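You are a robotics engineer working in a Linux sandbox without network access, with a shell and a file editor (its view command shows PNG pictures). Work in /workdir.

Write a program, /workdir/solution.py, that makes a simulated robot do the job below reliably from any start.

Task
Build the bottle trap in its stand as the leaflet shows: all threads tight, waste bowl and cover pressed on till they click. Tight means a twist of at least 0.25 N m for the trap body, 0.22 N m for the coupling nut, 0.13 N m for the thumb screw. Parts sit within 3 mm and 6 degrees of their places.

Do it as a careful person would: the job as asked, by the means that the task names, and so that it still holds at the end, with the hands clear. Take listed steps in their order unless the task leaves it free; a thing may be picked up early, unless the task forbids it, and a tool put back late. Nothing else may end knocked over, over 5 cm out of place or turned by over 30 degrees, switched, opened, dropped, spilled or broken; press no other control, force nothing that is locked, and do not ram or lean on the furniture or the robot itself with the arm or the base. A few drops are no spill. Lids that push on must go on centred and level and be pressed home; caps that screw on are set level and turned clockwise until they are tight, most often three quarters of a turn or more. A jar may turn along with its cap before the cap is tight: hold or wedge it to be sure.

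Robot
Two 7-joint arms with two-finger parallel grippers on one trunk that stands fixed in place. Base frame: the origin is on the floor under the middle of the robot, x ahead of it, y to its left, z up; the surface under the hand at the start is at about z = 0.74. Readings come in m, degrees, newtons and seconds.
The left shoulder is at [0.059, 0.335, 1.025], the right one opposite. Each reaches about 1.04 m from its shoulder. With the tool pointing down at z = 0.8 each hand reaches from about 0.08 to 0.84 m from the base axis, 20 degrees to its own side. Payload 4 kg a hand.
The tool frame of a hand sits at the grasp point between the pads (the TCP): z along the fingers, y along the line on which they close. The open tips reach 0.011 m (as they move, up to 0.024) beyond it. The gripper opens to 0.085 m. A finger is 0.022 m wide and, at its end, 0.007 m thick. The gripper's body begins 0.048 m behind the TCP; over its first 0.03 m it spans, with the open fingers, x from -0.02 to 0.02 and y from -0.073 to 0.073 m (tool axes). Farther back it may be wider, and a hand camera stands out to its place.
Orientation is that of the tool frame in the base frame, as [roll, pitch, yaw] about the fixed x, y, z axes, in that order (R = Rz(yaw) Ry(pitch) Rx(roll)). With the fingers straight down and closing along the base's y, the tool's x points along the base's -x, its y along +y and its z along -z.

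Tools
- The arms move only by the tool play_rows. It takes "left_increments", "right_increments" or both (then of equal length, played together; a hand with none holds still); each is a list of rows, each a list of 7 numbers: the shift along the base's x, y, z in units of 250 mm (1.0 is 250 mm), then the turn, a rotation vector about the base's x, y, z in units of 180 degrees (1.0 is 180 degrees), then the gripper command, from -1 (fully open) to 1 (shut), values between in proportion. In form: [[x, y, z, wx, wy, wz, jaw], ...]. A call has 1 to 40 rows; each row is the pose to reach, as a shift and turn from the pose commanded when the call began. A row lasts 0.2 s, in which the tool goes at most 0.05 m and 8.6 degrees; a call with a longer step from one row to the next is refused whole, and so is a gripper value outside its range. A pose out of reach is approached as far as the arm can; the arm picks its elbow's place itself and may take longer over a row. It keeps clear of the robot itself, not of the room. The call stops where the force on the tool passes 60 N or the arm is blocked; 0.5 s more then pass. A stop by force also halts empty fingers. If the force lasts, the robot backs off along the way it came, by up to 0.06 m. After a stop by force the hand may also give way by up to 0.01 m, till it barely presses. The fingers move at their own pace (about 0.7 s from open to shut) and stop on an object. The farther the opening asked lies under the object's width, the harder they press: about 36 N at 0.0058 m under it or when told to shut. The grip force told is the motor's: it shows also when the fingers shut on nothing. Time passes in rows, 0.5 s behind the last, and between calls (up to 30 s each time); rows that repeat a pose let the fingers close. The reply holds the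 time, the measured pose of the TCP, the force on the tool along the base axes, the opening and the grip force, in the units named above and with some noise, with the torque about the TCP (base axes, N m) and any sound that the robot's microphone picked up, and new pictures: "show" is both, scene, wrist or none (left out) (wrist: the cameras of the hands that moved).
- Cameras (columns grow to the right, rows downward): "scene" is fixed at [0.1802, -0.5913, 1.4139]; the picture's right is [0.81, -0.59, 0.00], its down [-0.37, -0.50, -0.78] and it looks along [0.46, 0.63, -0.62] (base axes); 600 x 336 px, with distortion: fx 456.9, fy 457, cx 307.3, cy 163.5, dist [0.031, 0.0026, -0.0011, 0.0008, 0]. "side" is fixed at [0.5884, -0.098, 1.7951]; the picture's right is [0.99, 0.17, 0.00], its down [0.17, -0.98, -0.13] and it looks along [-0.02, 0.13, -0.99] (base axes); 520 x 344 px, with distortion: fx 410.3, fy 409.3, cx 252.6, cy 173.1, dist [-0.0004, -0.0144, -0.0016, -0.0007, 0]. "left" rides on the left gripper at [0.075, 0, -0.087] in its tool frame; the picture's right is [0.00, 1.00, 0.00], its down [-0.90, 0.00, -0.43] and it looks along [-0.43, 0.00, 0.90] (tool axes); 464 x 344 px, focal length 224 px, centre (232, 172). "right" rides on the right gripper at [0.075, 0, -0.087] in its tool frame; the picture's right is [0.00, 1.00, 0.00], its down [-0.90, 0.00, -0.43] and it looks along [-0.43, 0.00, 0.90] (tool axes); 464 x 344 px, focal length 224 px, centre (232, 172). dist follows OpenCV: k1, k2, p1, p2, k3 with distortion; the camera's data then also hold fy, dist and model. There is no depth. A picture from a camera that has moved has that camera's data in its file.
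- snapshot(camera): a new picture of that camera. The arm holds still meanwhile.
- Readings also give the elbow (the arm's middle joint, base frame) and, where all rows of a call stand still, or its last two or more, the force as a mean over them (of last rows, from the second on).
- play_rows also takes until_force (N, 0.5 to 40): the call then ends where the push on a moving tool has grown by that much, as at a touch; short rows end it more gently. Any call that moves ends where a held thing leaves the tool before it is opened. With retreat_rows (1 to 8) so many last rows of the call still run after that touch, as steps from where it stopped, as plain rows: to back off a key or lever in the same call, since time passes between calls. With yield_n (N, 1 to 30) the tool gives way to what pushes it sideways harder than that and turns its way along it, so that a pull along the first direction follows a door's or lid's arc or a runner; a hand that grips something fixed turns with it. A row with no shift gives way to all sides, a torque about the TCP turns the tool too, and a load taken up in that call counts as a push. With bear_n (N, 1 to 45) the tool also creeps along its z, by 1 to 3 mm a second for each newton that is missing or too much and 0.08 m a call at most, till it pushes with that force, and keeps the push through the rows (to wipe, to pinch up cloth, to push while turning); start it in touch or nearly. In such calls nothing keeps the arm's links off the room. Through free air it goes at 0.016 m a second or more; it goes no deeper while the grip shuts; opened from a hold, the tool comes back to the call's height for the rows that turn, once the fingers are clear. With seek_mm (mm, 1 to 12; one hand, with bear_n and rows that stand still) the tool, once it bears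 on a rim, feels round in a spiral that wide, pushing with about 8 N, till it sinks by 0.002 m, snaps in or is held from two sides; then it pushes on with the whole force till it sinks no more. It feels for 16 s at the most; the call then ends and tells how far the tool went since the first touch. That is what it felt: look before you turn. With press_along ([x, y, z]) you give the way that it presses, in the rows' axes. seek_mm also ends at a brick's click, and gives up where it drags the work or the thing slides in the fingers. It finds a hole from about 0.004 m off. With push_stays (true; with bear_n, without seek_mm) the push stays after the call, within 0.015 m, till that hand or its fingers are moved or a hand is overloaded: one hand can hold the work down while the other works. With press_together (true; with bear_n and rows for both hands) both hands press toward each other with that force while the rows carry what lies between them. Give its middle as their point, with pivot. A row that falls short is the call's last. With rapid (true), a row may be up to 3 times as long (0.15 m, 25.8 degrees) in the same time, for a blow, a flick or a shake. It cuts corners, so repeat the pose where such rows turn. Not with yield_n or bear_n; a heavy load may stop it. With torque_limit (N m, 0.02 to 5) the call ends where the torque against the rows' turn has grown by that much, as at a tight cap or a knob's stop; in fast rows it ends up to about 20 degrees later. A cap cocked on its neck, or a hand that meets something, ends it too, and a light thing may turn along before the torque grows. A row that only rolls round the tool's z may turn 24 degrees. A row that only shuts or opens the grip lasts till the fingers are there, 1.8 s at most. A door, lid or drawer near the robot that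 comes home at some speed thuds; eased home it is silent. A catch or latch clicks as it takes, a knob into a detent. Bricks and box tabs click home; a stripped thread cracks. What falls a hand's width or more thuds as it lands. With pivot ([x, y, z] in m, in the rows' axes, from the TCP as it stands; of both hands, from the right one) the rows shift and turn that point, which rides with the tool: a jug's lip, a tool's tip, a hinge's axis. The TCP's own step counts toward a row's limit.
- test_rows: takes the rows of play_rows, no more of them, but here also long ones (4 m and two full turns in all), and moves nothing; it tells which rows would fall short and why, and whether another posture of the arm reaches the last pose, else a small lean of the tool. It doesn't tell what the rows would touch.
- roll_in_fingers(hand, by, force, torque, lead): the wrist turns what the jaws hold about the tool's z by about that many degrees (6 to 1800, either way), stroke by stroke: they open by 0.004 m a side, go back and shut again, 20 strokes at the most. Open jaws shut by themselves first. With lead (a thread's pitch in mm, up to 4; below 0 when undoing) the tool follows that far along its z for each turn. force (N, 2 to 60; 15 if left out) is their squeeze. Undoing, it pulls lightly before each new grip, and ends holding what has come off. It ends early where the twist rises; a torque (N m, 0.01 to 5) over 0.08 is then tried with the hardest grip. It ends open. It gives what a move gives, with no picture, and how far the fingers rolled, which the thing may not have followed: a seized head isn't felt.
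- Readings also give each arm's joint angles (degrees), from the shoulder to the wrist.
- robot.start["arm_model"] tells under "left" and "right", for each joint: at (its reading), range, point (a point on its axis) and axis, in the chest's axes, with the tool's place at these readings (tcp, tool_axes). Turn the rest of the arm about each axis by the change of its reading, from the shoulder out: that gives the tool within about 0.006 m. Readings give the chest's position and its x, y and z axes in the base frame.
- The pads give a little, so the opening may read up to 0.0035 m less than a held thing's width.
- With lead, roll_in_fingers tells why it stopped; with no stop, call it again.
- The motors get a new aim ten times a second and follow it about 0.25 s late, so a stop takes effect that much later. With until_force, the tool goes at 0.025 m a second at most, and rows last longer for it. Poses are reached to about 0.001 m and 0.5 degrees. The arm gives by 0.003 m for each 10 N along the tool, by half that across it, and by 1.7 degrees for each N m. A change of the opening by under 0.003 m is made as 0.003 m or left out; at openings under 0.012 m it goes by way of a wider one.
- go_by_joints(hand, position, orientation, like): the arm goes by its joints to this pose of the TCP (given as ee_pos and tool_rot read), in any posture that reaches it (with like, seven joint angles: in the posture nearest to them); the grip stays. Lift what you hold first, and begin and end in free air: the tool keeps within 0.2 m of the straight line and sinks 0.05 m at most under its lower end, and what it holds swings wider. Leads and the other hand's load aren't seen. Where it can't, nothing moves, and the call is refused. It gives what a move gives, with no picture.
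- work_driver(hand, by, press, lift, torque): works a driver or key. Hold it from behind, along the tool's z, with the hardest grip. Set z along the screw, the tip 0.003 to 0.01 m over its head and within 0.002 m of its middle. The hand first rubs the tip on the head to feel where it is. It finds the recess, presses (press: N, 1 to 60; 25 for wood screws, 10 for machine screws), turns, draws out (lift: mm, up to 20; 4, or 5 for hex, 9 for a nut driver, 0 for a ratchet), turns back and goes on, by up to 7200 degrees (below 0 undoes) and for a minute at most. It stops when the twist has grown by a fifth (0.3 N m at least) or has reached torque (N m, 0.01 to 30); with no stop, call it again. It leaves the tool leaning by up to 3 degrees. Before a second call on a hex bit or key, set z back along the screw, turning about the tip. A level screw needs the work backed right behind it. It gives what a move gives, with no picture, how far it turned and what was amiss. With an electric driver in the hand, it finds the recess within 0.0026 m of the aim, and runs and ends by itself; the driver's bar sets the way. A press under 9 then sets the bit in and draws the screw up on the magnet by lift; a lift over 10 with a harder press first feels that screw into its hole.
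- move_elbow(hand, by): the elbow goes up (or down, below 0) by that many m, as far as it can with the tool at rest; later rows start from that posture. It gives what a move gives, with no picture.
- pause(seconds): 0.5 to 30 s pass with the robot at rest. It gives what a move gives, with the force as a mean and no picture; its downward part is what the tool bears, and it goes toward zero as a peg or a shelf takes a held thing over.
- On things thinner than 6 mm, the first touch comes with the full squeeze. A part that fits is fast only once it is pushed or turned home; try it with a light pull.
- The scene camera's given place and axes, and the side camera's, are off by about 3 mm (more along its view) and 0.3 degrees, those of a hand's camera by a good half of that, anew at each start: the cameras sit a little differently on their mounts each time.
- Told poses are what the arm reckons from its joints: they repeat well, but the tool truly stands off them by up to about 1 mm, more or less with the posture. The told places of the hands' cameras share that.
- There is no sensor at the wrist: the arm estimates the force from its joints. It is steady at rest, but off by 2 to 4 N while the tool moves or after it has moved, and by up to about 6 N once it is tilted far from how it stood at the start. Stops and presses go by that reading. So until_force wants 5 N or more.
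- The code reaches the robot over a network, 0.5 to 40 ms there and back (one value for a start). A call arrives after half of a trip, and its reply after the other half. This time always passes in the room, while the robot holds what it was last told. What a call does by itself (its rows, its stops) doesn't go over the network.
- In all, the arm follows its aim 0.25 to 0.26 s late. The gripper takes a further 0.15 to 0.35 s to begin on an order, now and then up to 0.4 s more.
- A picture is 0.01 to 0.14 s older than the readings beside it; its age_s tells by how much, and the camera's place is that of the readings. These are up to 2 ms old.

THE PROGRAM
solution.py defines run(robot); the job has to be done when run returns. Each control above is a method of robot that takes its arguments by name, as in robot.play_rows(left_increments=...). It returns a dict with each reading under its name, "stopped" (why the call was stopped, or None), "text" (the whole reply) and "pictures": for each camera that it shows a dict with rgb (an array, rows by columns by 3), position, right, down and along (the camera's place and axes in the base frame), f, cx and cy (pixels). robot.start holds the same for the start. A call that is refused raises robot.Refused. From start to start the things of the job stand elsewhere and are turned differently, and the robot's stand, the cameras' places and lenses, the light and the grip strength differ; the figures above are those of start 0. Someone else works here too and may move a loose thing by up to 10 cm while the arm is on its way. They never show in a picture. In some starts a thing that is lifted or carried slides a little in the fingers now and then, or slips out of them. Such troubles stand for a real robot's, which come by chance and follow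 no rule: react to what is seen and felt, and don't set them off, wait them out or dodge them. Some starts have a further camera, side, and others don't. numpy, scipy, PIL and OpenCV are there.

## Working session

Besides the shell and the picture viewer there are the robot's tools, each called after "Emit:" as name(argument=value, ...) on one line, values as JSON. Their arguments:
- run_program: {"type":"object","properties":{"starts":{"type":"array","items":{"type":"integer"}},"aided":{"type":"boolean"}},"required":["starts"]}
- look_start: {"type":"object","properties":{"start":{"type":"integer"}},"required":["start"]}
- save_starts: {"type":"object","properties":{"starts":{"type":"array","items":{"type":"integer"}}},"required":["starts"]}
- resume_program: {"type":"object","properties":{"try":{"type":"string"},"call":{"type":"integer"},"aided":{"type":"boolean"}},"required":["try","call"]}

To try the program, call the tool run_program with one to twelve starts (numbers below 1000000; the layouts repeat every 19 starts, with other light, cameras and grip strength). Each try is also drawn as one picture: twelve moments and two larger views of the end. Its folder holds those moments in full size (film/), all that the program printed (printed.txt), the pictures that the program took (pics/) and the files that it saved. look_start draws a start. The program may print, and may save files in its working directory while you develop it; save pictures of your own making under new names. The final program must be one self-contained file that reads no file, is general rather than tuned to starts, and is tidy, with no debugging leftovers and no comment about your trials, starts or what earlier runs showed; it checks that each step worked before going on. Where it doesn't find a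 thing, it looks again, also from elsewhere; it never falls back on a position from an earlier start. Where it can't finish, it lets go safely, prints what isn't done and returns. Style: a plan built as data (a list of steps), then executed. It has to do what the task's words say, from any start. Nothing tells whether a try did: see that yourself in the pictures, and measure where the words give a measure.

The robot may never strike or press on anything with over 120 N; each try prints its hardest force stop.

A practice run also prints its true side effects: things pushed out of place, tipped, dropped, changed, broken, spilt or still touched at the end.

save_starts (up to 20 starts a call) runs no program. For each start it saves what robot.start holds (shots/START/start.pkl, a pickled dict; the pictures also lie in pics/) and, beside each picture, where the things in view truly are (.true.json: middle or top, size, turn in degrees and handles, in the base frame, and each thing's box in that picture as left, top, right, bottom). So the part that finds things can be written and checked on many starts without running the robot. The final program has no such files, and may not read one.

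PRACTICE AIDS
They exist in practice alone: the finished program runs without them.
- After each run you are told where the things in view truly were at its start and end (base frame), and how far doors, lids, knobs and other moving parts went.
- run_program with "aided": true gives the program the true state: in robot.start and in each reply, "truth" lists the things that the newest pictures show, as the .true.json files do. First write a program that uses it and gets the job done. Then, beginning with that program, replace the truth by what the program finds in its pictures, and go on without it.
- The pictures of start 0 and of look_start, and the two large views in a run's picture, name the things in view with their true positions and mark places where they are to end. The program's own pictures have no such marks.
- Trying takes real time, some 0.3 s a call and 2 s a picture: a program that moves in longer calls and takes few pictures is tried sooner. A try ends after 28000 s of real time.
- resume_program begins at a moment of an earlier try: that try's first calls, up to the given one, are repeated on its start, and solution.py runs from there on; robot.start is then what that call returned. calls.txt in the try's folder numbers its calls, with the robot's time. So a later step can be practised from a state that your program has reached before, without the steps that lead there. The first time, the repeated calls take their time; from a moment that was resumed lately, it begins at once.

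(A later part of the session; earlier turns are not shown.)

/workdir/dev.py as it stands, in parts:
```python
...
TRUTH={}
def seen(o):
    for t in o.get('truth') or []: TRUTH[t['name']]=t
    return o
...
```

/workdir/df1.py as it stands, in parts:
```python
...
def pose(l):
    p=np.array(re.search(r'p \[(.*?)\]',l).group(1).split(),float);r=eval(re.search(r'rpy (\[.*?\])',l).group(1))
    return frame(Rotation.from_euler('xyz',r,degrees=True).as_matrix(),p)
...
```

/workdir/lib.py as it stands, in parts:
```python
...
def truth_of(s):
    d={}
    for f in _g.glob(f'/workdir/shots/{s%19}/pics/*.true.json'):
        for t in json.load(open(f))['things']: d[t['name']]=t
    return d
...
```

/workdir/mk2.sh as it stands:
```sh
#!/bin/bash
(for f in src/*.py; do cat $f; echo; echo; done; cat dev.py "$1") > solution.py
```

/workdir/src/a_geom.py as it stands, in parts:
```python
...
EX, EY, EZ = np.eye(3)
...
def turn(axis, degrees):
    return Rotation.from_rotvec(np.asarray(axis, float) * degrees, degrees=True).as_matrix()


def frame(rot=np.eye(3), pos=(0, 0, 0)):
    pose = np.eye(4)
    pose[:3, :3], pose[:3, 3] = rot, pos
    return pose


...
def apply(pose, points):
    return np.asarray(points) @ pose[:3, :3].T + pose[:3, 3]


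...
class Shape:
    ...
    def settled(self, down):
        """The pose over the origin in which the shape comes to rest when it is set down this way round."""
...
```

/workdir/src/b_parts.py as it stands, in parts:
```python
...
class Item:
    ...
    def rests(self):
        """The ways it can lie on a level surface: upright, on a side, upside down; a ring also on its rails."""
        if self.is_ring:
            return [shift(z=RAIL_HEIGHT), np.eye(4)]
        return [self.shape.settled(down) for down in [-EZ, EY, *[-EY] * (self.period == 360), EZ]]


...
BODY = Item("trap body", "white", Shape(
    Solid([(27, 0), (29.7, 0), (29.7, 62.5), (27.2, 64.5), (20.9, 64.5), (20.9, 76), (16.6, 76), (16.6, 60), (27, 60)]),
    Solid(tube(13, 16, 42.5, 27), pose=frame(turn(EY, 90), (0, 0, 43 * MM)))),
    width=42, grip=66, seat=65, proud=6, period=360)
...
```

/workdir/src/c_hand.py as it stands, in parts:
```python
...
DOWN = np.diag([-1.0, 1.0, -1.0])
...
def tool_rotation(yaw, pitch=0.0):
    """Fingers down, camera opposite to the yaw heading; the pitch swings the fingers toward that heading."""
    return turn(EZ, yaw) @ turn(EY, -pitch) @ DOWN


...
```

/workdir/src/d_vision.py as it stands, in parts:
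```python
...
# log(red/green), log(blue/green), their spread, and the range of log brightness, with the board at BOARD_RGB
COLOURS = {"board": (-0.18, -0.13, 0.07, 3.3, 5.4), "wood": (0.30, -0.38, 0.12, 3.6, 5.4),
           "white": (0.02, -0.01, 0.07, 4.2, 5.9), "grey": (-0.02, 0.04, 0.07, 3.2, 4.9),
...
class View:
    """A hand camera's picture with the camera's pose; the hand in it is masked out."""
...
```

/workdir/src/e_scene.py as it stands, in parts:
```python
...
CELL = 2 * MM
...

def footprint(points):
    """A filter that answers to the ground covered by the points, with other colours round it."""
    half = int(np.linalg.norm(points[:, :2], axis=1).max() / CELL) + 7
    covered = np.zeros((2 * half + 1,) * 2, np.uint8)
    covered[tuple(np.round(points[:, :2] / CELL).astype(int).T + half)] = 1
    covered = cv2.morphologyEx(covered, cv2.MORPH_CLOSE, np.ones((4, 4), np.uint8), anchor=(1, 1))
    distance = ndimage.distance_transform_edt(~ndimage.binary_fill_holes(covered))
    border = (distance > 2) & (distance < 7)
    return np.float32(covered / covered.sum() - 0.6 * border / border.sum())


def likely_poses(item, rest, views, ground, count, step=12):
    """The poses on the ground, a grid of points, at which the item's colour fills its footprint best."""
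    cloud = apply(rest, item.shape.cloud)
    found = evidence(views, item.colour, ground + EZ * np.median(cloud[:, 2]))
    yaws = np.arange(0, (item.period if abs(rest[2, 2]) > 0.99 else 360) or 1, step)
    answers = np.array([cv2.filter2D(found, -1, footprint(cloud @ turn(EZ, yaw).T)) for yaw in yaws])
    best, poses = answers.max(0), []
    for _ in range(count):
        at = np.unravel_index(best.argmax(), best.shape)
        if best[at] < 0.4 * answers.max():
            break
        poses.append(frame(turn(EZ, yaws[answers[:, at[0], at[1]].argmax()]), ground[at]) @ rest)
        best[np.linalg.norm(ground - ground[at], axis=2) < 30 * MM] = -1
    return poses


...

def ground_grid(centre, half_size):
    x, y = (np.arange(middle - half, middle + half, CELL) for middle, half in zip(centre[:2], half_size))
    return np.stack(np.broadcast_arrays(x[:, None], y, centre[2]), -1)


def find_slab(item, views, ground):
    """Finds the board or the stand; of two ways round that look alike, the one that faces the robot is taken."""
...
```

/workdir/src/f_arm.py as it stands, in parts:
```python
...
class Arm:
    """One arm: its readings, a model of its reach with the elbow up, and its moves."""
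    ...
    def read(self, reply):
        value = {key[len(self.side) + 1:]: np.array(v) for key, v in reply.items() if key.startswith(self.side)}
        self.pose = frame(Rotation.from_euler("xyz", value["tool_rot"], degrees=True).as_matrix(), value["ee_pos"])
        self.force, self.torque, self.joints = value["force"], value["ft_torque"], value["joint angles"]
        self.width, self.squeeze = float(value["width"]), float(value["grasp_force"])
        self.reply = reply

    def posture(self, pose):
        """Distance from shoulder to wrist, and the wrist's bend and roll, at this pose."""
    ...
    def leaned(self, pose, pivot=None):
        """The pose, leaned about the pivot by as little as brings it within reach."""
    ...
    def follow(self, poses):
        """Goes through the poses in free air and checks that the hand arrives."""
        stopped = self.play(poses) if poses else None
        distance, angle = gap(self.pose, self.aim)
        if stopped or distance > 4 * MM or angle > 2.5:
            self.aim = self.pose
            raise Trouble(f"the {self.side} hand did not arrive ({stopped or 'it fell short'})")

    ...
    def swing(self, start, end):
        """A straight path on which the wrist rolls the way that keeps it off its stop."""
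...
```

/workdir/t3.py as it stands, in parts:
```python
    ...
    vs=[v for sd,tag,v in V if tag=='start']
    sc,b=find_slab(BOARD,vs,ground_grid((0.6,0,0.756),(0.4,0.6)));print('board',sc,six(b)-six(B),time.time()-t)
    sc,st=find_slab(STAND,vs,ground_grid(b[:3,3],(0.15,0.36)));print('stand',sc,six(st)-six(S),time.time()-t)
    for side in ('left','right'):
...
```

View /workdir/v/a.png

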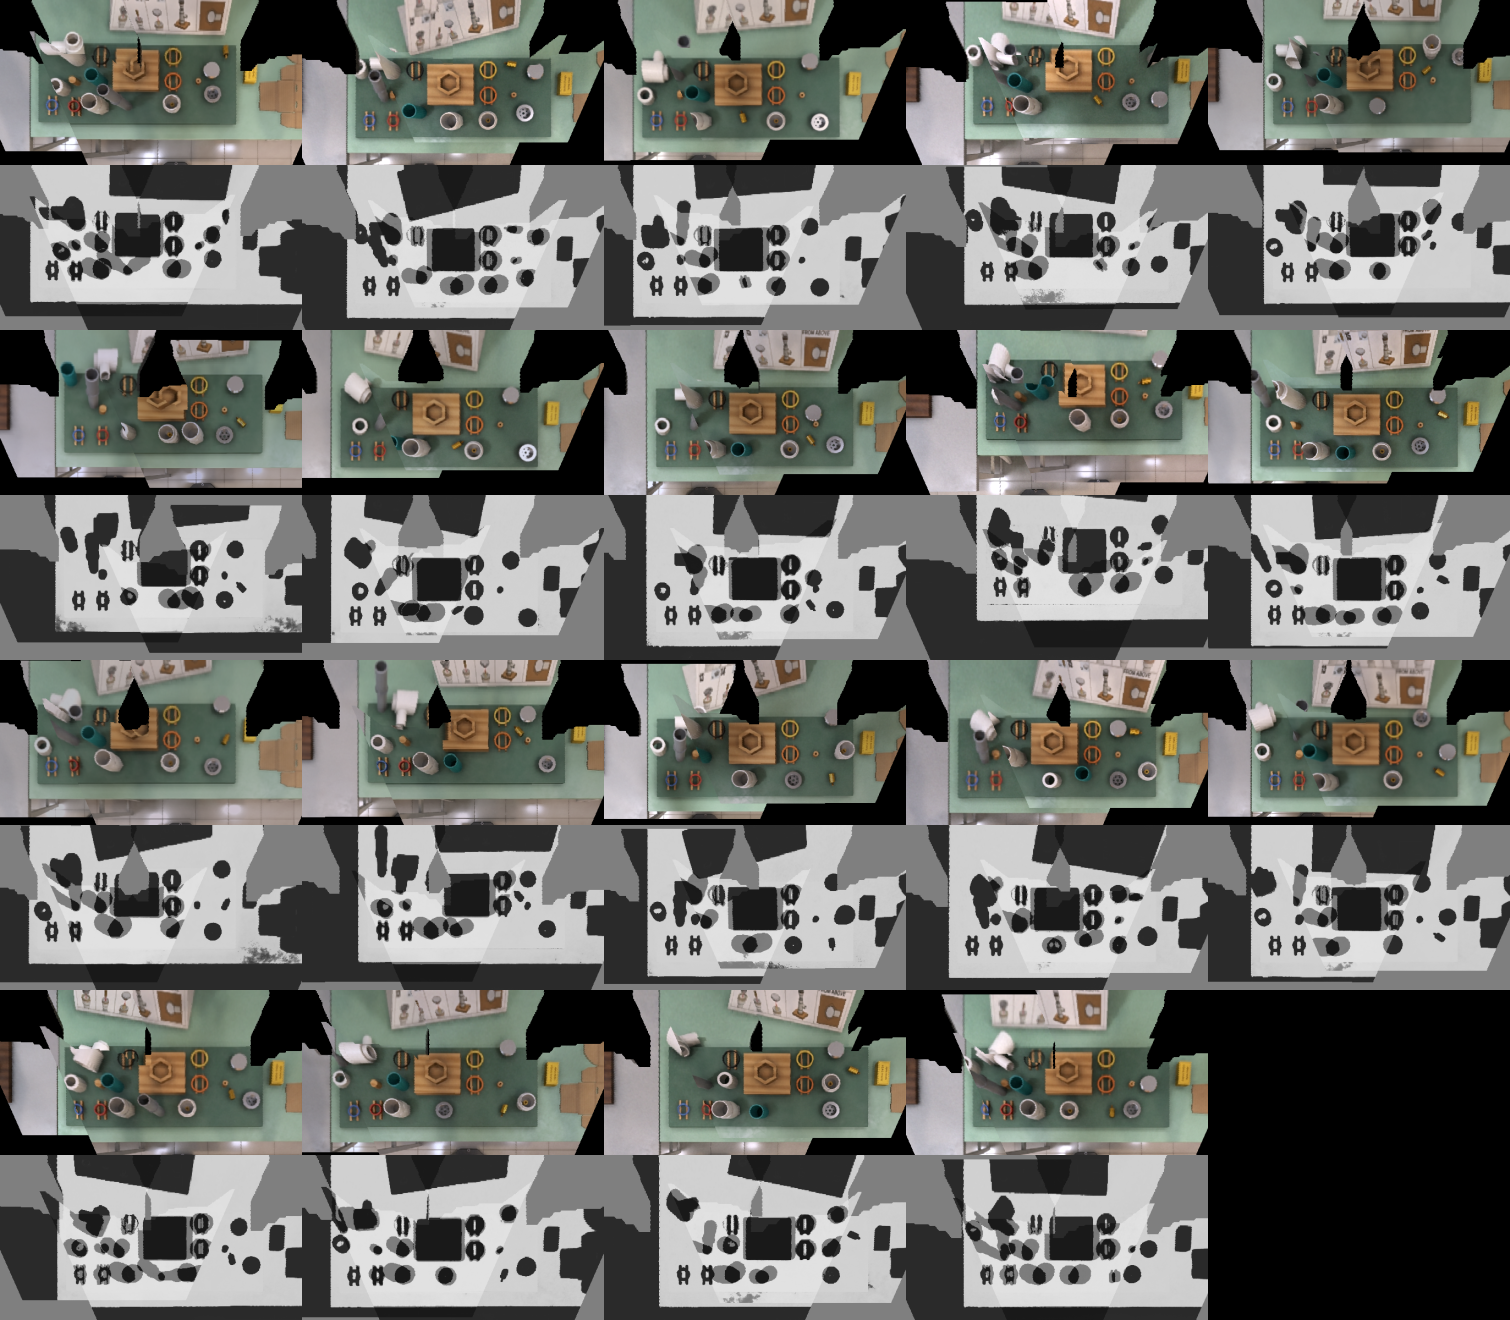

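```bash
cd /workdir && python3 - <<'E'
s=open('src/d_vision.py').read()
s=s.replace('''COLOURS = {"board": (-0.18, -0.13, 0.07, 3.3, 5.4), "wood": (0.30, -0.38, 0.12, 3.6, 5.4),''','''COLOURS = {"board": (-0.18, -0.13, 0.07, 3.3, 4.62), "table": (-0.20, -0.17, 0.07, 4.8, 5.5),
           "wood": (0.30, -0.38, 0.12, 3.6, 5.4),''')
open('src/d_vision.py','w').write(s)
s=open('src/e_scene.py').read()
s=s.replace('''def footprint(points):''','''def footprint(points, cell):''').replace("max() / CELL) + 7","max() / cell) + 7").replace("points[:, :2] / CELL","points[:, :2] / cell")
s=s.replace('''covered = cv2.morphologyEx(covered, cv2.MORPH_CLOSE, np.ones((4, 4), np.uint8), anchor=(1, 1))''','''covered = cv2.morphologyEx(covered, cv2.MORPH_CLOSE, np.ones((3, 3), np.uint8))''')
s=s.replace('''    answers = np.array([cv2.filter2D(found, -1, footprint(cloud @ turn(EZ, yaw).T)) for yaw in yaws])''','''    cell = ground[1, 0, 0] - ground[0, 0, 0]
    answers = np.array([cv2.filter2D(found, -1, footprint(cloud @ turn(EZ, yaw).T, cell)) for yaw in yaws])''')
s=s.replace('''def ground_grid(centre, half_size):''','''def ground_grid(centre, half_size, cell=CELL):''').replace("middle + half, CELL)","middle + half, cell)")
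open('src/e_scene.py','w').write(s)
s=open('src/b_parts.py').read()
s=s.replace('''        return [self.shape.settled(down) for down in [-EZ, EY, *[-EY] * (self.period == 360), EZ]]
''','''        sides = [self.shape.settled(down) for down in (EY, -EY)[:1 + (self.period == 360)]]
        return [np.eye(4), *[pose for pose in sides if abs(pose[2, 2]) < 0.99], self.shape.settled(EZ)]
''')
open('src/b_parts.py','w').write(s)
E
sed -i 's/(0.4,0.6)))/(0.4,0.6),0.005))/; s/(0.15,0.36)))/(0.15,0.36),0.004))/' t3.py
python3 t3.py [2]; python3 -c "
from lib import *
print(BODY.rests[1]); T=truth_of(2); print(T.keys()); print([ (s,[ (t['centre'],t['size'],t['yaw'],t['tilt']) for n,t in truth_of(s).items() if 'leaf' in n]) for s in (0,1,6,9,13,18)])"
```

```text
board 0.4263526346460252 [-2.878 -9.938 -1.194  0.005 -0.021  0.089] 7.3446314334869385
stand 0.8132869134527626 [-2.961  0.351  1.437  0.004 -0.013  0.186] 7.529752731323242
[Item(name='waste cover', colour='steel', shape=<lib.Shape object at 0x7fb713b3a150>, width=57.6, grip=9, seat=233.6, proud=1.6, period=0.0, squashed=0.0)] 11.634995698928833 91
trap cup        [-1.5 -2.  -0.4] 0 0.73/0/2 0.72/179/2 0.62/179/260 0.58/0/259 0.50/0/406
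hair sieve      [-1.4 -1.8  0.5] 0 0.79/179/2 0.71/0/2 0.43/89/3
cup seal        [-1.2 -1.8 -0.2] 0 0.39/0/2 0.30/0/7
trap body       [-1.6 -0.6  0.6] 90 0.71/90/1 0.50/90/2 0.47/0/257 0.43/0/447 0.38/179/252
dip pipe        [-1.7 -1.5  0.3] 0 0.52/0/2 0.49/179/2 0.19/87/58
pipe washer     [-1.6 -1.9  0.1] 0 0.65/0/2 0.59/0/6
slip ring       [-1.7 -1.6  0.1] 0 0.65/0/2 0.53/0/6
coupling nut    [-2.  -1.9 -0.1] 0 0.78/0/2 0.52/179/2 0.48/0/625 0.45/90/614 0.45/0/479
waste bowl      [-0.2 -0.3 -0. ] 0 0.75/0/0 0.53/0/145 0.52/179/151 0.48/179/240 0.45/179/8
waste gasket    [0.1 0.1 0.5] 0 0.77/0/0 0.65/0/6
fibre washer    [0.4 0.6 0.3] 0 0.63/0/0 0.49/0/8
waste strainer  [ 0.5 -1.1  0.6] 0 0.54/0/1 0.37/179/5
thumb screw     [-0.8  0.4 -0.9] 90 0.61/89/1 0.38/179/186 0.33/179/17 0.31/90/218 0.31/0/19
waste cover     None 0 0.49/0/213 0.48/179/213
[[ 0.959 -0.199  0.203 -0.027]
 [-0.199  0.041  0.979 -0.033]
 [-0.203 -0.979 -0.     0.03 ]
 [ 0.     0.     0.     1.   ]]
dict_keys(['trap cup', 'hair sieve', 'cup seal', 'dip pipe', 'pipe washer', 'slip ring', 'waste gasket', 'fibre washer', 'waste strainer', 'trap body', 'coupling nut', 'waste bowl', 'thumb screw', 'waste cover', 'trap stand', 'trap parts board'])
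[(0, []), (1, []), (6, []), (9, []), (13, []), (18, [])]
```

```bash
cd /workdir && wc -l e*.py && cat e8.py | head -120 && cat e10.py
```

```text
   29 e1.py
   11 e10.py
   28 e2.py
   26 e3.py
   26 e4.py
   14 e5.py
   17 e6.py
   27 e7.py
   17 e8.py
   18 e9.py
  213 total
def run(robot):
    L,R=resumed(robot);T=TRUTH
    def mean(tag,n=8):
        v=[]
        for i in range(n):
            o=robot.pause(seconds=0.5 if i%2 else 2);v.append([o['right_ft_torque'][2],o['left_ft_torque'][2]])
        v=np.array(v);print(tag,'R',v[:,0],'mean %.3f'%v[:,0].mean(),'L mean %.3f sd %.3f'%(v[:,1].mean(),v[:,1].std()))
    def spin(d,step=8,**kw):
        n=int(np.ceil(abs(d)/step));a=R.aim;y0=heading(R.pose[:3,0])
        s=R.play([turned_about(a,a[:3,3],turn(EZ,-d*(i+1)/n)) for i in range(n)],**kw);print('spin',d,kw,'went %.1f'%wrap(y0-heading(R.pose[:3,0])),R.torque,(s or '')[:90],[l for l in R.reply['text'].split('\n') if 'heard' in l])
    R.set_opening(0.03);spin(10);mean('free cw');R.set_opening(0);mean('grip');tr(robot,'thumb screw')
    for lim in (0.08,0.12,0.16,0.2,0.25):
        spin(40,4,torque_limit=lim);mean('held',6);R.set_opening(0.03);mean('open',6);tr(robot,'thumb screw');R.set_opening(0)
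    R.set_opening(0.03);spin(-60,20);R.set_opening(0)
    spin(120,10);mean('held',6);R.set_opening(0.03);mean('open',6);tr(robot,'thumb screw','waste bowl')
    spin(-120,20)
    o=robot.roll_in_fingers(hand='right',by=90,force=60,torque=0.3,lead=1);print(o['text'][-400:]);tr(robot,'thumb screw','waste bowl')
def run(robot):
    L,R=resumed(robot);T=TRUTH;A=L
    tr(robot,'hair sieve','cup seal',cam='left');S=np.array([*T['hair sieve']['centre'][:2],0]);Rt=A.aim[:3,:3]
    def at(tipz,w,off=(0,0),Rt=Rt): return frame(Rt,S+Rt[:,0]*off[0]*MM+Rt[:,1]*off[1]*MM+[0,0,tipz+tip_reach(w)])
    def st(tag):
        seen(robot.snapshot(camera='left'));t=T['cup seal'];print(tag,np.round((np.array(t['centre'])-S)*1000),t['tilt'],t['foot_top_z'],'w %.1f tip %.1f'%(A.width*1000,(A.pose[2,3]-tip_reach(A.width))*1000),A.force,A.squeeze);return t['foot_top_z'][1]<0.823
    for k in range(4):
        R2=turn(EZ,45*k)@Rt;A.move(at(0.855,0.054,Rt=R2));A.set_opening(0.054);A.play(A.line(A.aim,at(0.800,0.054,Rt=R2),0.003),until_force=28)
        ok=st('tamp %d'%k);A.play([shift(z=0.001)@A.pose]);A.set_opening(0.07);A.play(A.line(A.aim,at(0.855,0.054,Rt=R2)))
        if ok: break
    st('end');tr(robot,'trap cup','hair sieve',cam='left')
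```

```bash
cd /workdir && cat e1.py e2.py e3.py e5.py e6.py e7.py e9.py | cut -c1-420
```

```text
def run(robot):
    L=Arm(robot,'left');R=Arm(robot,'right')
    o=L.go([0.45,0.40,1.1]); print(o['text'])
    R.go([0.55,-0.1,1.1]);R.info()
    for (x,z) in [(0.915,0.93),(0.868,0.857),(0.825,0.79)]:
        for y in [0.075,-0.065,-0.2]:
            R.look([x,y,z],0.165,0,32 if z>0.8 else 22);R.info()
    R.go(R.p+[-0.1,0,0.15],DOWN)
    R.look([0.636,0.051,0.78],0.19,0,-25);R.info()
    R.look([0.553,-0.219,0.77],0.17,0,0);R.info()
    R.look([0.638,-0.216,0.77],0.17,0,25);R.info()
    R.look([0.705,-0.267,0.77],0.17,0,0);R.info()
    R.go(R.p+[0,0,0.1])
    R.look([0.511,-0.079,0.79],0.17,0,0);R.info()
    R.look([0.511,-0.079,0.79],0.17,0,35);R.info()
    R.go(R.p+[0,0,0.1])
    R.go([0.4,-0.3,1.1],DOWN)
    L.look([0.511,0.181,0.80],0.17,0,35);L.info()
    L.look([0.511,0.181,0.81],0.17,0,0);L.info()
    L.look([0.511,0.271,0.78],0.16,0,10);L.info()
    L.look([0.576,0.321,0.78],0.16,0,10);L.info()
    L.go(L.p+[0,0,0.1])
    L.look([0.691,0.291,0.82],0.17,0,25);L.info()
    L.go(L.p+[0,0,0.1])
    L.look([0.601,0.181,0.81],0.17,0,-15);L.info()
    L.go([0.35,0.2,1.0])
    L.look([0.513,0.086,0.83],0.2,0,40);L.info()
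    L.go([0.35,0.3,1.1],DOWN)
    print(robot.snapshot(camera='left').keys())
def run(robot):
    L=Arm(robot,'left');R=Arm(robot,'right')
    print(str(robot.start['truth'])[:300])
    B=np.array([0.546,0.001,0.756])
    # small corrections
    tgt=np.array([0.5,0.2,1.0])
    for i in range(5):
        L.go(tgt,DOWN);print(np.round((L.p-tgt)*1000,1),np.round(Rot.from_matrix(L.R@DOWN.T).as_rotvec(degrees=True),2))
    for j in [-0.8,-0.5,0,0.5,0.8,1,-1]:
        L.grip(j);print(j,L.w,L.g); L.snap()
    def show(H,V,sg,items):
        for name,xy,w,ztip,zc,yaw in items:
            p=B+[xy[0]/1000,xy[1]/1000,ztip/1000+tip(w/1000)]
            Rg=rz(yaw)@DOWN
            H.go([p[0],p[1],0.97],Rg,jaw=jawfor(w/1000+0.022))
            H.go(p+[0,0,0.03]);H.go(p,Rg);H.grip(1);H.info(name);H.snap()
            H.go(p+[0,0,0.2]);
            H.go([0.6,0.05*sg,1.05],rz(50*(1 if sg<0 else 0))@DOWN);H.info('up')
            c=H.p+[0,0,(zc-ztip)/1000-tip(w/1000)]
            V.look(c,0.17,sg*55,64);V.info('view')
            H.go(H.p,Rot.from_rotvec(np.array([-np.sin(np.radians(sg*55)),np.cos(np.radians(sg*55)),0])*35,degrees=True).as_matrix()@H.R);H.info('tilt');V.snap()
            H.go(H.p,rz(50*(1 if sg<0 else 0))@DOWN)
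            V.go(V.p+[-0.03,-sg*0.12,0.0])
            H.go(p+[0,0,0.2],Rg);H.go(p+[0,0,0.01],Rg);H.go(p+[0,0,0.0005],Rg);H.grip(jawfor(w/1000+0.02));H.go([p[0],p[1],0.97])
    show(L,R,1,[('cup',(-87,-12),52,44,29,0),('sieve',(-55,116),45,37,25,0),('pipe',(1,254),32,112,60,0),('nut',(95,338),51,17,14,60),('body',(95,220),41,66,38,0)])
    L.go([0.42,0.25,1.05],DOWN,jaw=-1)
    R.go([0.45,-0.2,1.05],DOWN)
    show(R,L,-1,[('bowl',(-85,-130),60,33,24,0),('strainer',(-59,-257),60,12,10,0),('cover',(86,-295),58,8,10,0),('gasket',(5,-130),60,6,10,0)])
def run(robot):
    L=Arm(robot,'left');R=Arm(robot,'right')
    np.set_printoptions(suppress=True,precision=2,linewidth=200)
    def pr(t): print(t,np.round((L.p-tgt)*1000,1),np.round(Rot.from_matrix(L.R@DOWN.T).as_rotvec(degrees=True),2),L.F,L.T)
    tgt=np.array([0.55,0.1,1.0])
    L.go(tgt,DOWN);pr('go')
    for i in range(5): L.play([[0,0,0,0,0,0,-1]]);pr('zero')
    for i in range(2): L.play([[0,0,0,0,0,0,-1]]*6);pr('zero6')
    for i in range(2): L.take(robot.pause(seconds=1));pr('pause')
    for i in range(6): L.play([[0.0003/0.25,0,0,0,0,0,-1]]);pr('x+.3')
    for i in range(6): L.play([[-0.0003/0.25,0,0,0,0,0,-1]]);pr('x-.3')
    for i in range(5): L.play([[0,0,-0.002/0.25,0,0,0,-1]]);pr('z-2')
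    for i in range(3): L.play([[0,0,-0.001*k/0.25,0,0,0,-1] for k in range(1,11)]);pr('z-10')
    L.play([[0,0,0.04/0.25,0,0,0,-1]]);pr('z+40')
    for i in range(4): L.play([[0,0,0,0,0,8*k/180,-1] for k in range(1,6)]);pr('yaw+40')
    for i in range(4): L.play([[0,0,0,0,0,-8*k/180,-1] for k in range(1,6)]);pr('yaw-40')
    o=robot.test_rows(left_increments=[[0.2,0,0,0,0,0,-1],[1.2,0,0,0,0,0,-1],[0,0,0,0,0,-0.5,-1],[0,0,0,0,0,0.5,-1]]);print(o)
    o=robot.test_rows(left_increments=[[0.1,0,0,0,0,0,-1],[0,0,0,0,0,0.9,-1],[0,0,0,0,0,1.6,-1]]);print(o)
    o=robot.test_rows(left_increments=[[0,0,0,0,0,-0.25,-1],[0,0,0,0,0,-0.5,-1],[0,0,0,0,0,-0.7,-1]]);print(o)
    L.go([0.58,0.08,1.0],rz(145)@DOWN);L.info()
    R.look(L.p+[0,0,0.05],0.26,55,64);R.info()
    for j in [0,1]: L.grip(j);L.info();R.snap()
    L.go(None,rz(235)@DOWN,jaw=-1);L.info();R.snap()
    L.go(None,rz(55)@DOWN,jaw=-1);L.info();R.snap()
    R.look(L.p+[0,0,0.15],0.3,55,64);R.info()
    L.go(None,rz(145)@DOWN,jaw=-1);L.info();R.snap()
def run(robot):
    L=Arm(robot,'left');R=Arm(robot,'right');T=TRUTH
    S=T['trap stand']['centre'][:2];B=0.756
    R.go([0.42,-0.38,1.1],rz(-40)@DOWN)
    pickn(L,'trap cup',B+0.044,0.052,0,high=0.95)
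    place(L,S,B+0.02+0.044,0.052,0);free(L,0.052,0.95);L.snap();tr(robot,'trap cup')
    pickn(L,'hair sieve',B+0.035,0.045,0,high=0.95)
    place(L,S,B+0.02+0.019+0.035,0.045,0,above=0.05);free(L,0.045,0.95);L.snap();tr(robot,'hair sieve')
    pickn(L,'cup seal',B+0.007,0.060,40,extra=0.01,high=0.95);L.snap()
    place(L,S,B+0.02+0.0414,0.060,40,above=0.04);free(L,0.06,0.95);L.snap();tr(robot,'cup seal')
    pickn(L,'trap body',B+0.066,0.042,180,high=1.0);L.snap()
    place(L,S,B+0.02+0.0464+0.066,0.042,180,above=0.04);L.snap();tr(robot,'trap body')
    for i in range(8):
        L.play([[0,0,0,0,0,-6*k/180,1] for k in range(1,5)],bear_n=8,torque_limit=0.4);L.info('turn');tr(robot,'trap body')
def run(robot):
    L=Arm(robot,'left');R=Arm(robot,'right');T=TRUTH;B=0.756
    tr(robot,'waste strainer');S=T['waste strainer']['centre'][:2];R.info();L.info()
    R.jaw=1;R.up(0.0075);R.sync();R.grip(jawfor(0.03));R.go([*S,1.0133]);R.info()
    Rh=rz(-90)@ry(-90)@DOWN;print(Rh[:,2],Rh[:,0])
    p=np.array([*S,0.957])-Rh[:,2]*0.008
    L.go(None,rz(-10)@DOWN,jaw=jawfor(0.075));L.info();L.go([S[0],0.2,1.05],rz(-45)@DOWN);L.info();L.go(p-Rh[:,2]*0.08,Rh);L.info('side');print(L.q);L.snap()
    L.go(p,step=0.02);L.snap();L.grip(1);L.info('hold');R.grip(1)
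    for i in range(25):
        R.go(yaw=-3,hold=2);R.info('t');tr(robot,'thumb screw','waste bowl');print('    LT',L.take(R.o) and L.T)
    R.grip(jawfor(0.03));R.info('open');R.up(0.05);L.grip(jawfor(0.075));L.go(p-Rh[:,2]*0.12);L.go([0.45,0.3,1.05]);R.go(yaw=-R.yaw())
    pickn(R,'waste cover',B+0.009,0.058,0,extra=0.012,high=1.07);R.snap()
    place(R,S,0.989+0.009,0.058,0,above=0.025,f=6);tr(robot,'waste cover')
    for i in range(10):
        R.up(-0.002,hold=2);R.info('press')
        if 'snap' in R.o['text']: break
    tr(robot,'waste cover');R.up(0.008);free(R,0.058,1.08);R.snap();tr(robot,'waste cover')
def run(robot):
    L,R=resumed(robot);T=TRUTH;B=0.756
    tr(robot,'waste strainer');S=np.array(T['waste strainer']['centre'][:2]);info(R);info(L)
    R.play([shift(z=0.0075)@R.aim]);R.aim=R.pose;R.set_opening(0.03);R.move(frame(R.aim[:3,:3],[*S,1.0133]));info(R)
    Rh=tool_rotation(-90,90);print(Rh[:,2],Rh[:,0])
    hold=frame(Rh,np.array([*S,0.954])-Rh[:,2]*0.008);print(L.posture(hold))
    L.opening=0.075
    path=L.swing(L.aim,shift(z=0.05)@hold@shift(z=-0.12))
    for i in range(0,len(path),6): L.follow(path[i:i+6]);info(L,'sw')
    L.move(hold@shift(z=-0.08));robot.snapshot(camera='left')
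    L.move(hold,0.02);robot.snapshot(camera='left');info(L,'before');L.set_opening(0);info(L,'hold');R.set_opening(0)
    for i in range(24):
        g=turned_about(R.aim,R.aim[:3,3],turn(EZ,-4));R.play([g]*3);L.read(R.reply);print('t',i,R.torque,L.torque,R.force,[l for l in R.reply['text'].split('\n') if 'heard' in l])
        if i%4==3: tr(robot,'thumb screw','waste bowl')
    R.set_opening(0.03);L.read(R.reply);print('open',R.torque,L.torque);R.move(shift(z=0.05)@R.aim);L.set_opening(0.075);L.move(hold@shift(z=-0.12));L.move(shift(z=0.08)@L.aim)
    path=L.swing(L.aim,frame(tool_rotation(30),[0.42,0.36,1.1]))
    for i in range(0,len(path),6): L.follow(path[i:i+6]);info(L,'back')
    tr(robot,'waste cover','thumb screw','waste bowl','waste strainer');C=T['waste cover']['centre'][:2]
    R.opening=0.07;g=frame(tool_rotation(0),[*C,B+0.009+tip_reach(0.058)])
    R.follow(R.swing(R.aim,frame(g[:3,:3],[*C,1.07])));info(R);R.move(shift(z=0.03)@g);R.move(g,0.015);R.set_opening(0);info(R,'pick');R.move(frame(g[:3,:3],[*C,1.06]))
    S=np.array(T['thumb screw']['centre'][:2]);g=frame(g[:3,:3],[*S,0.989+0.009+tip_reach(0.058)])
    R.move(frame(g[:3,:3],[*S,1.06]));R.move(shift(z=0.02)@g);robot.snapshot(camera='right')
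    R.play(R.line(R.aim,shift(z=-0.006)@g,0.002),until_force=6);info(R,'touch');tr(robot,'waste cover')
    for i in range(12):
        R.play([shift(z=-0.002)@R.aim]*3);info(R,'press')
        if 'snap' in R.reply['text'] or 'click' in R.reply['text']: break
    tr(robot,'waste cover');R.play([shift(z=-0.001)@R.pose]*2);R.set_opening(0.075);R.move(shift(z=0.05)@R.aim);robot.snapshot(camera='right');tr(robot,'waste cover','thumb screw')
def run(robot):
    L,R=resumed(robot);T=TRUTH;A=L
    tr(robot,'hair sieve','cup seal',cam='left');S=np.array([*T['hair sieve']['centre'][:2],0]);Rt=A.aim[:3,:3]
    def at(tipz,w,off=(0,0),Rt=Rt): return frame(Rt,S+Rt[:,0]*off[0]*MM+Rt[:,1]*off[1]*MM+[0,0,tipz+tip_reach(w)])
    def st(tag):
        seen(robot.snapshot(camera='left'));t=T['cup seal'];print(tag,np.round((np.array(t['centre'])-S)*1000),t['tilt'],t['foot_top_z'],'w %.1f tip %.1f'%(A.width*1000,(A.pose[2,3]-tip_reach(A.width))*1000),A.force,A.squeeze);return t['foot_top_z'][1]<0.823
    for off in [(0,1.5),(1.5,0),(0,-2.5),(-2.5,0),(3.5,0),(0,3.5),(5,0)]:
        A.move(at(0.86,0.027,off));A.play(A.line(A.aim,at(0.8445,0.027,off),0.005));st('held %s'%(off,))
        A.set_opening(0.085)
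        if not st('  dropped'):
            robot.pause(seconds=3)
            if not st('  later'):
                for k in range(2):
                    R2=turn(EZ,90*k)@Rt;A.opening=0.08;A.move(at(0.85,0.06,Rt=R2));A.move(at(0.829,0.06,Rt=R2));A.set_opening(0.059);A.set_opening(0.08)
                    if st('  centred'): break
                else: return
        A.move(at(0.85,0.06));A.set_opening(0.075);A.move(at(0.8168,0.06),0.01);A.set_opening(0.055);st('regrip');A.move(at(0.848,0.057),0.02);A.set_opening(0);st('lifted')
        if A.width<0.01: st('lost');return
```

```bash
cd /workdir && cat > s1.py <<'E'
def run(robot):
    import time
    L,R=Arm(robot,'left'),Arm(robot,'right');rec=[];seen(robot.start)
    def look(A,tag):
        A.read(robot.pause(seconds=0.5));o=seen(robot.snapshot(camera=A.side));p=o['pictures'][A.side]
        rec.append(dict(side=A.side,tag=tag,pic={k:v for k,v in p.items()},R=A.pose[:3,:3],p=A.pose[:3,3],w=A.width,q=A.joints));return View(p,A.pose,A.width,np.eye(4))
    def go(A,P): A.follow(A.swing(A.aim,A.leaned(P)))
    def rolled(A,P,roll):
        P=A.leaned(P);return P@frame(turn(EZ,roll-A.posture(P)[2]))
    vs=[]
    for A in (L,R): go(A,frame(tool_rotation(0),[0.54,0.2*A.outward,1.12]));vs.append(look(A,'over'))
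    sc,b=find_slab(BOARD,vs,ground_grid((0.6,0,0.756),(0.4,0.6),0.005));print('board',sc,b[:3,3],TRUTH['trap parts board']['centre'])
    sc,st=find_slab(STAND,vs,ground_grid(b[:3,3],(0.15,0.36),0.004));print('stand',sc,st[:3,3])
    for A,O in ((L,R),(R,L)):
        go(O,frame(tool_rotation(30*O.outward),[0.42,0.38*O.outward,1.1]))
        rolls=[-135,-45,45,135][::1 if A.posture(A.pose)[2]<0 else -1]
        for r in rolls: go(A,rolled(A,frame(DOWN,apply(b,[0,0.19*A.outward,0.21])),r));look(A,'far')
        go(A,rolled(A,frame(DOWN,apply(st,[0,0,0.2])),rolls[-1]))
        for r in rolls[::-1]: go(A,rolled(A,frame(DOWN,apply(st,[0,0,0.064])),r));look(A,'near')
        go(A,rolled(A,frame(DOWN,apply(st,[0,0,0.2])),rolls[0]))
    pickle.dump(dict(truth=TRUTH,views=rec),open('views.pkl','wb'))
E
./mk2.sh s1.py && python3 -c "import solution"
```

```text
(no output)
```

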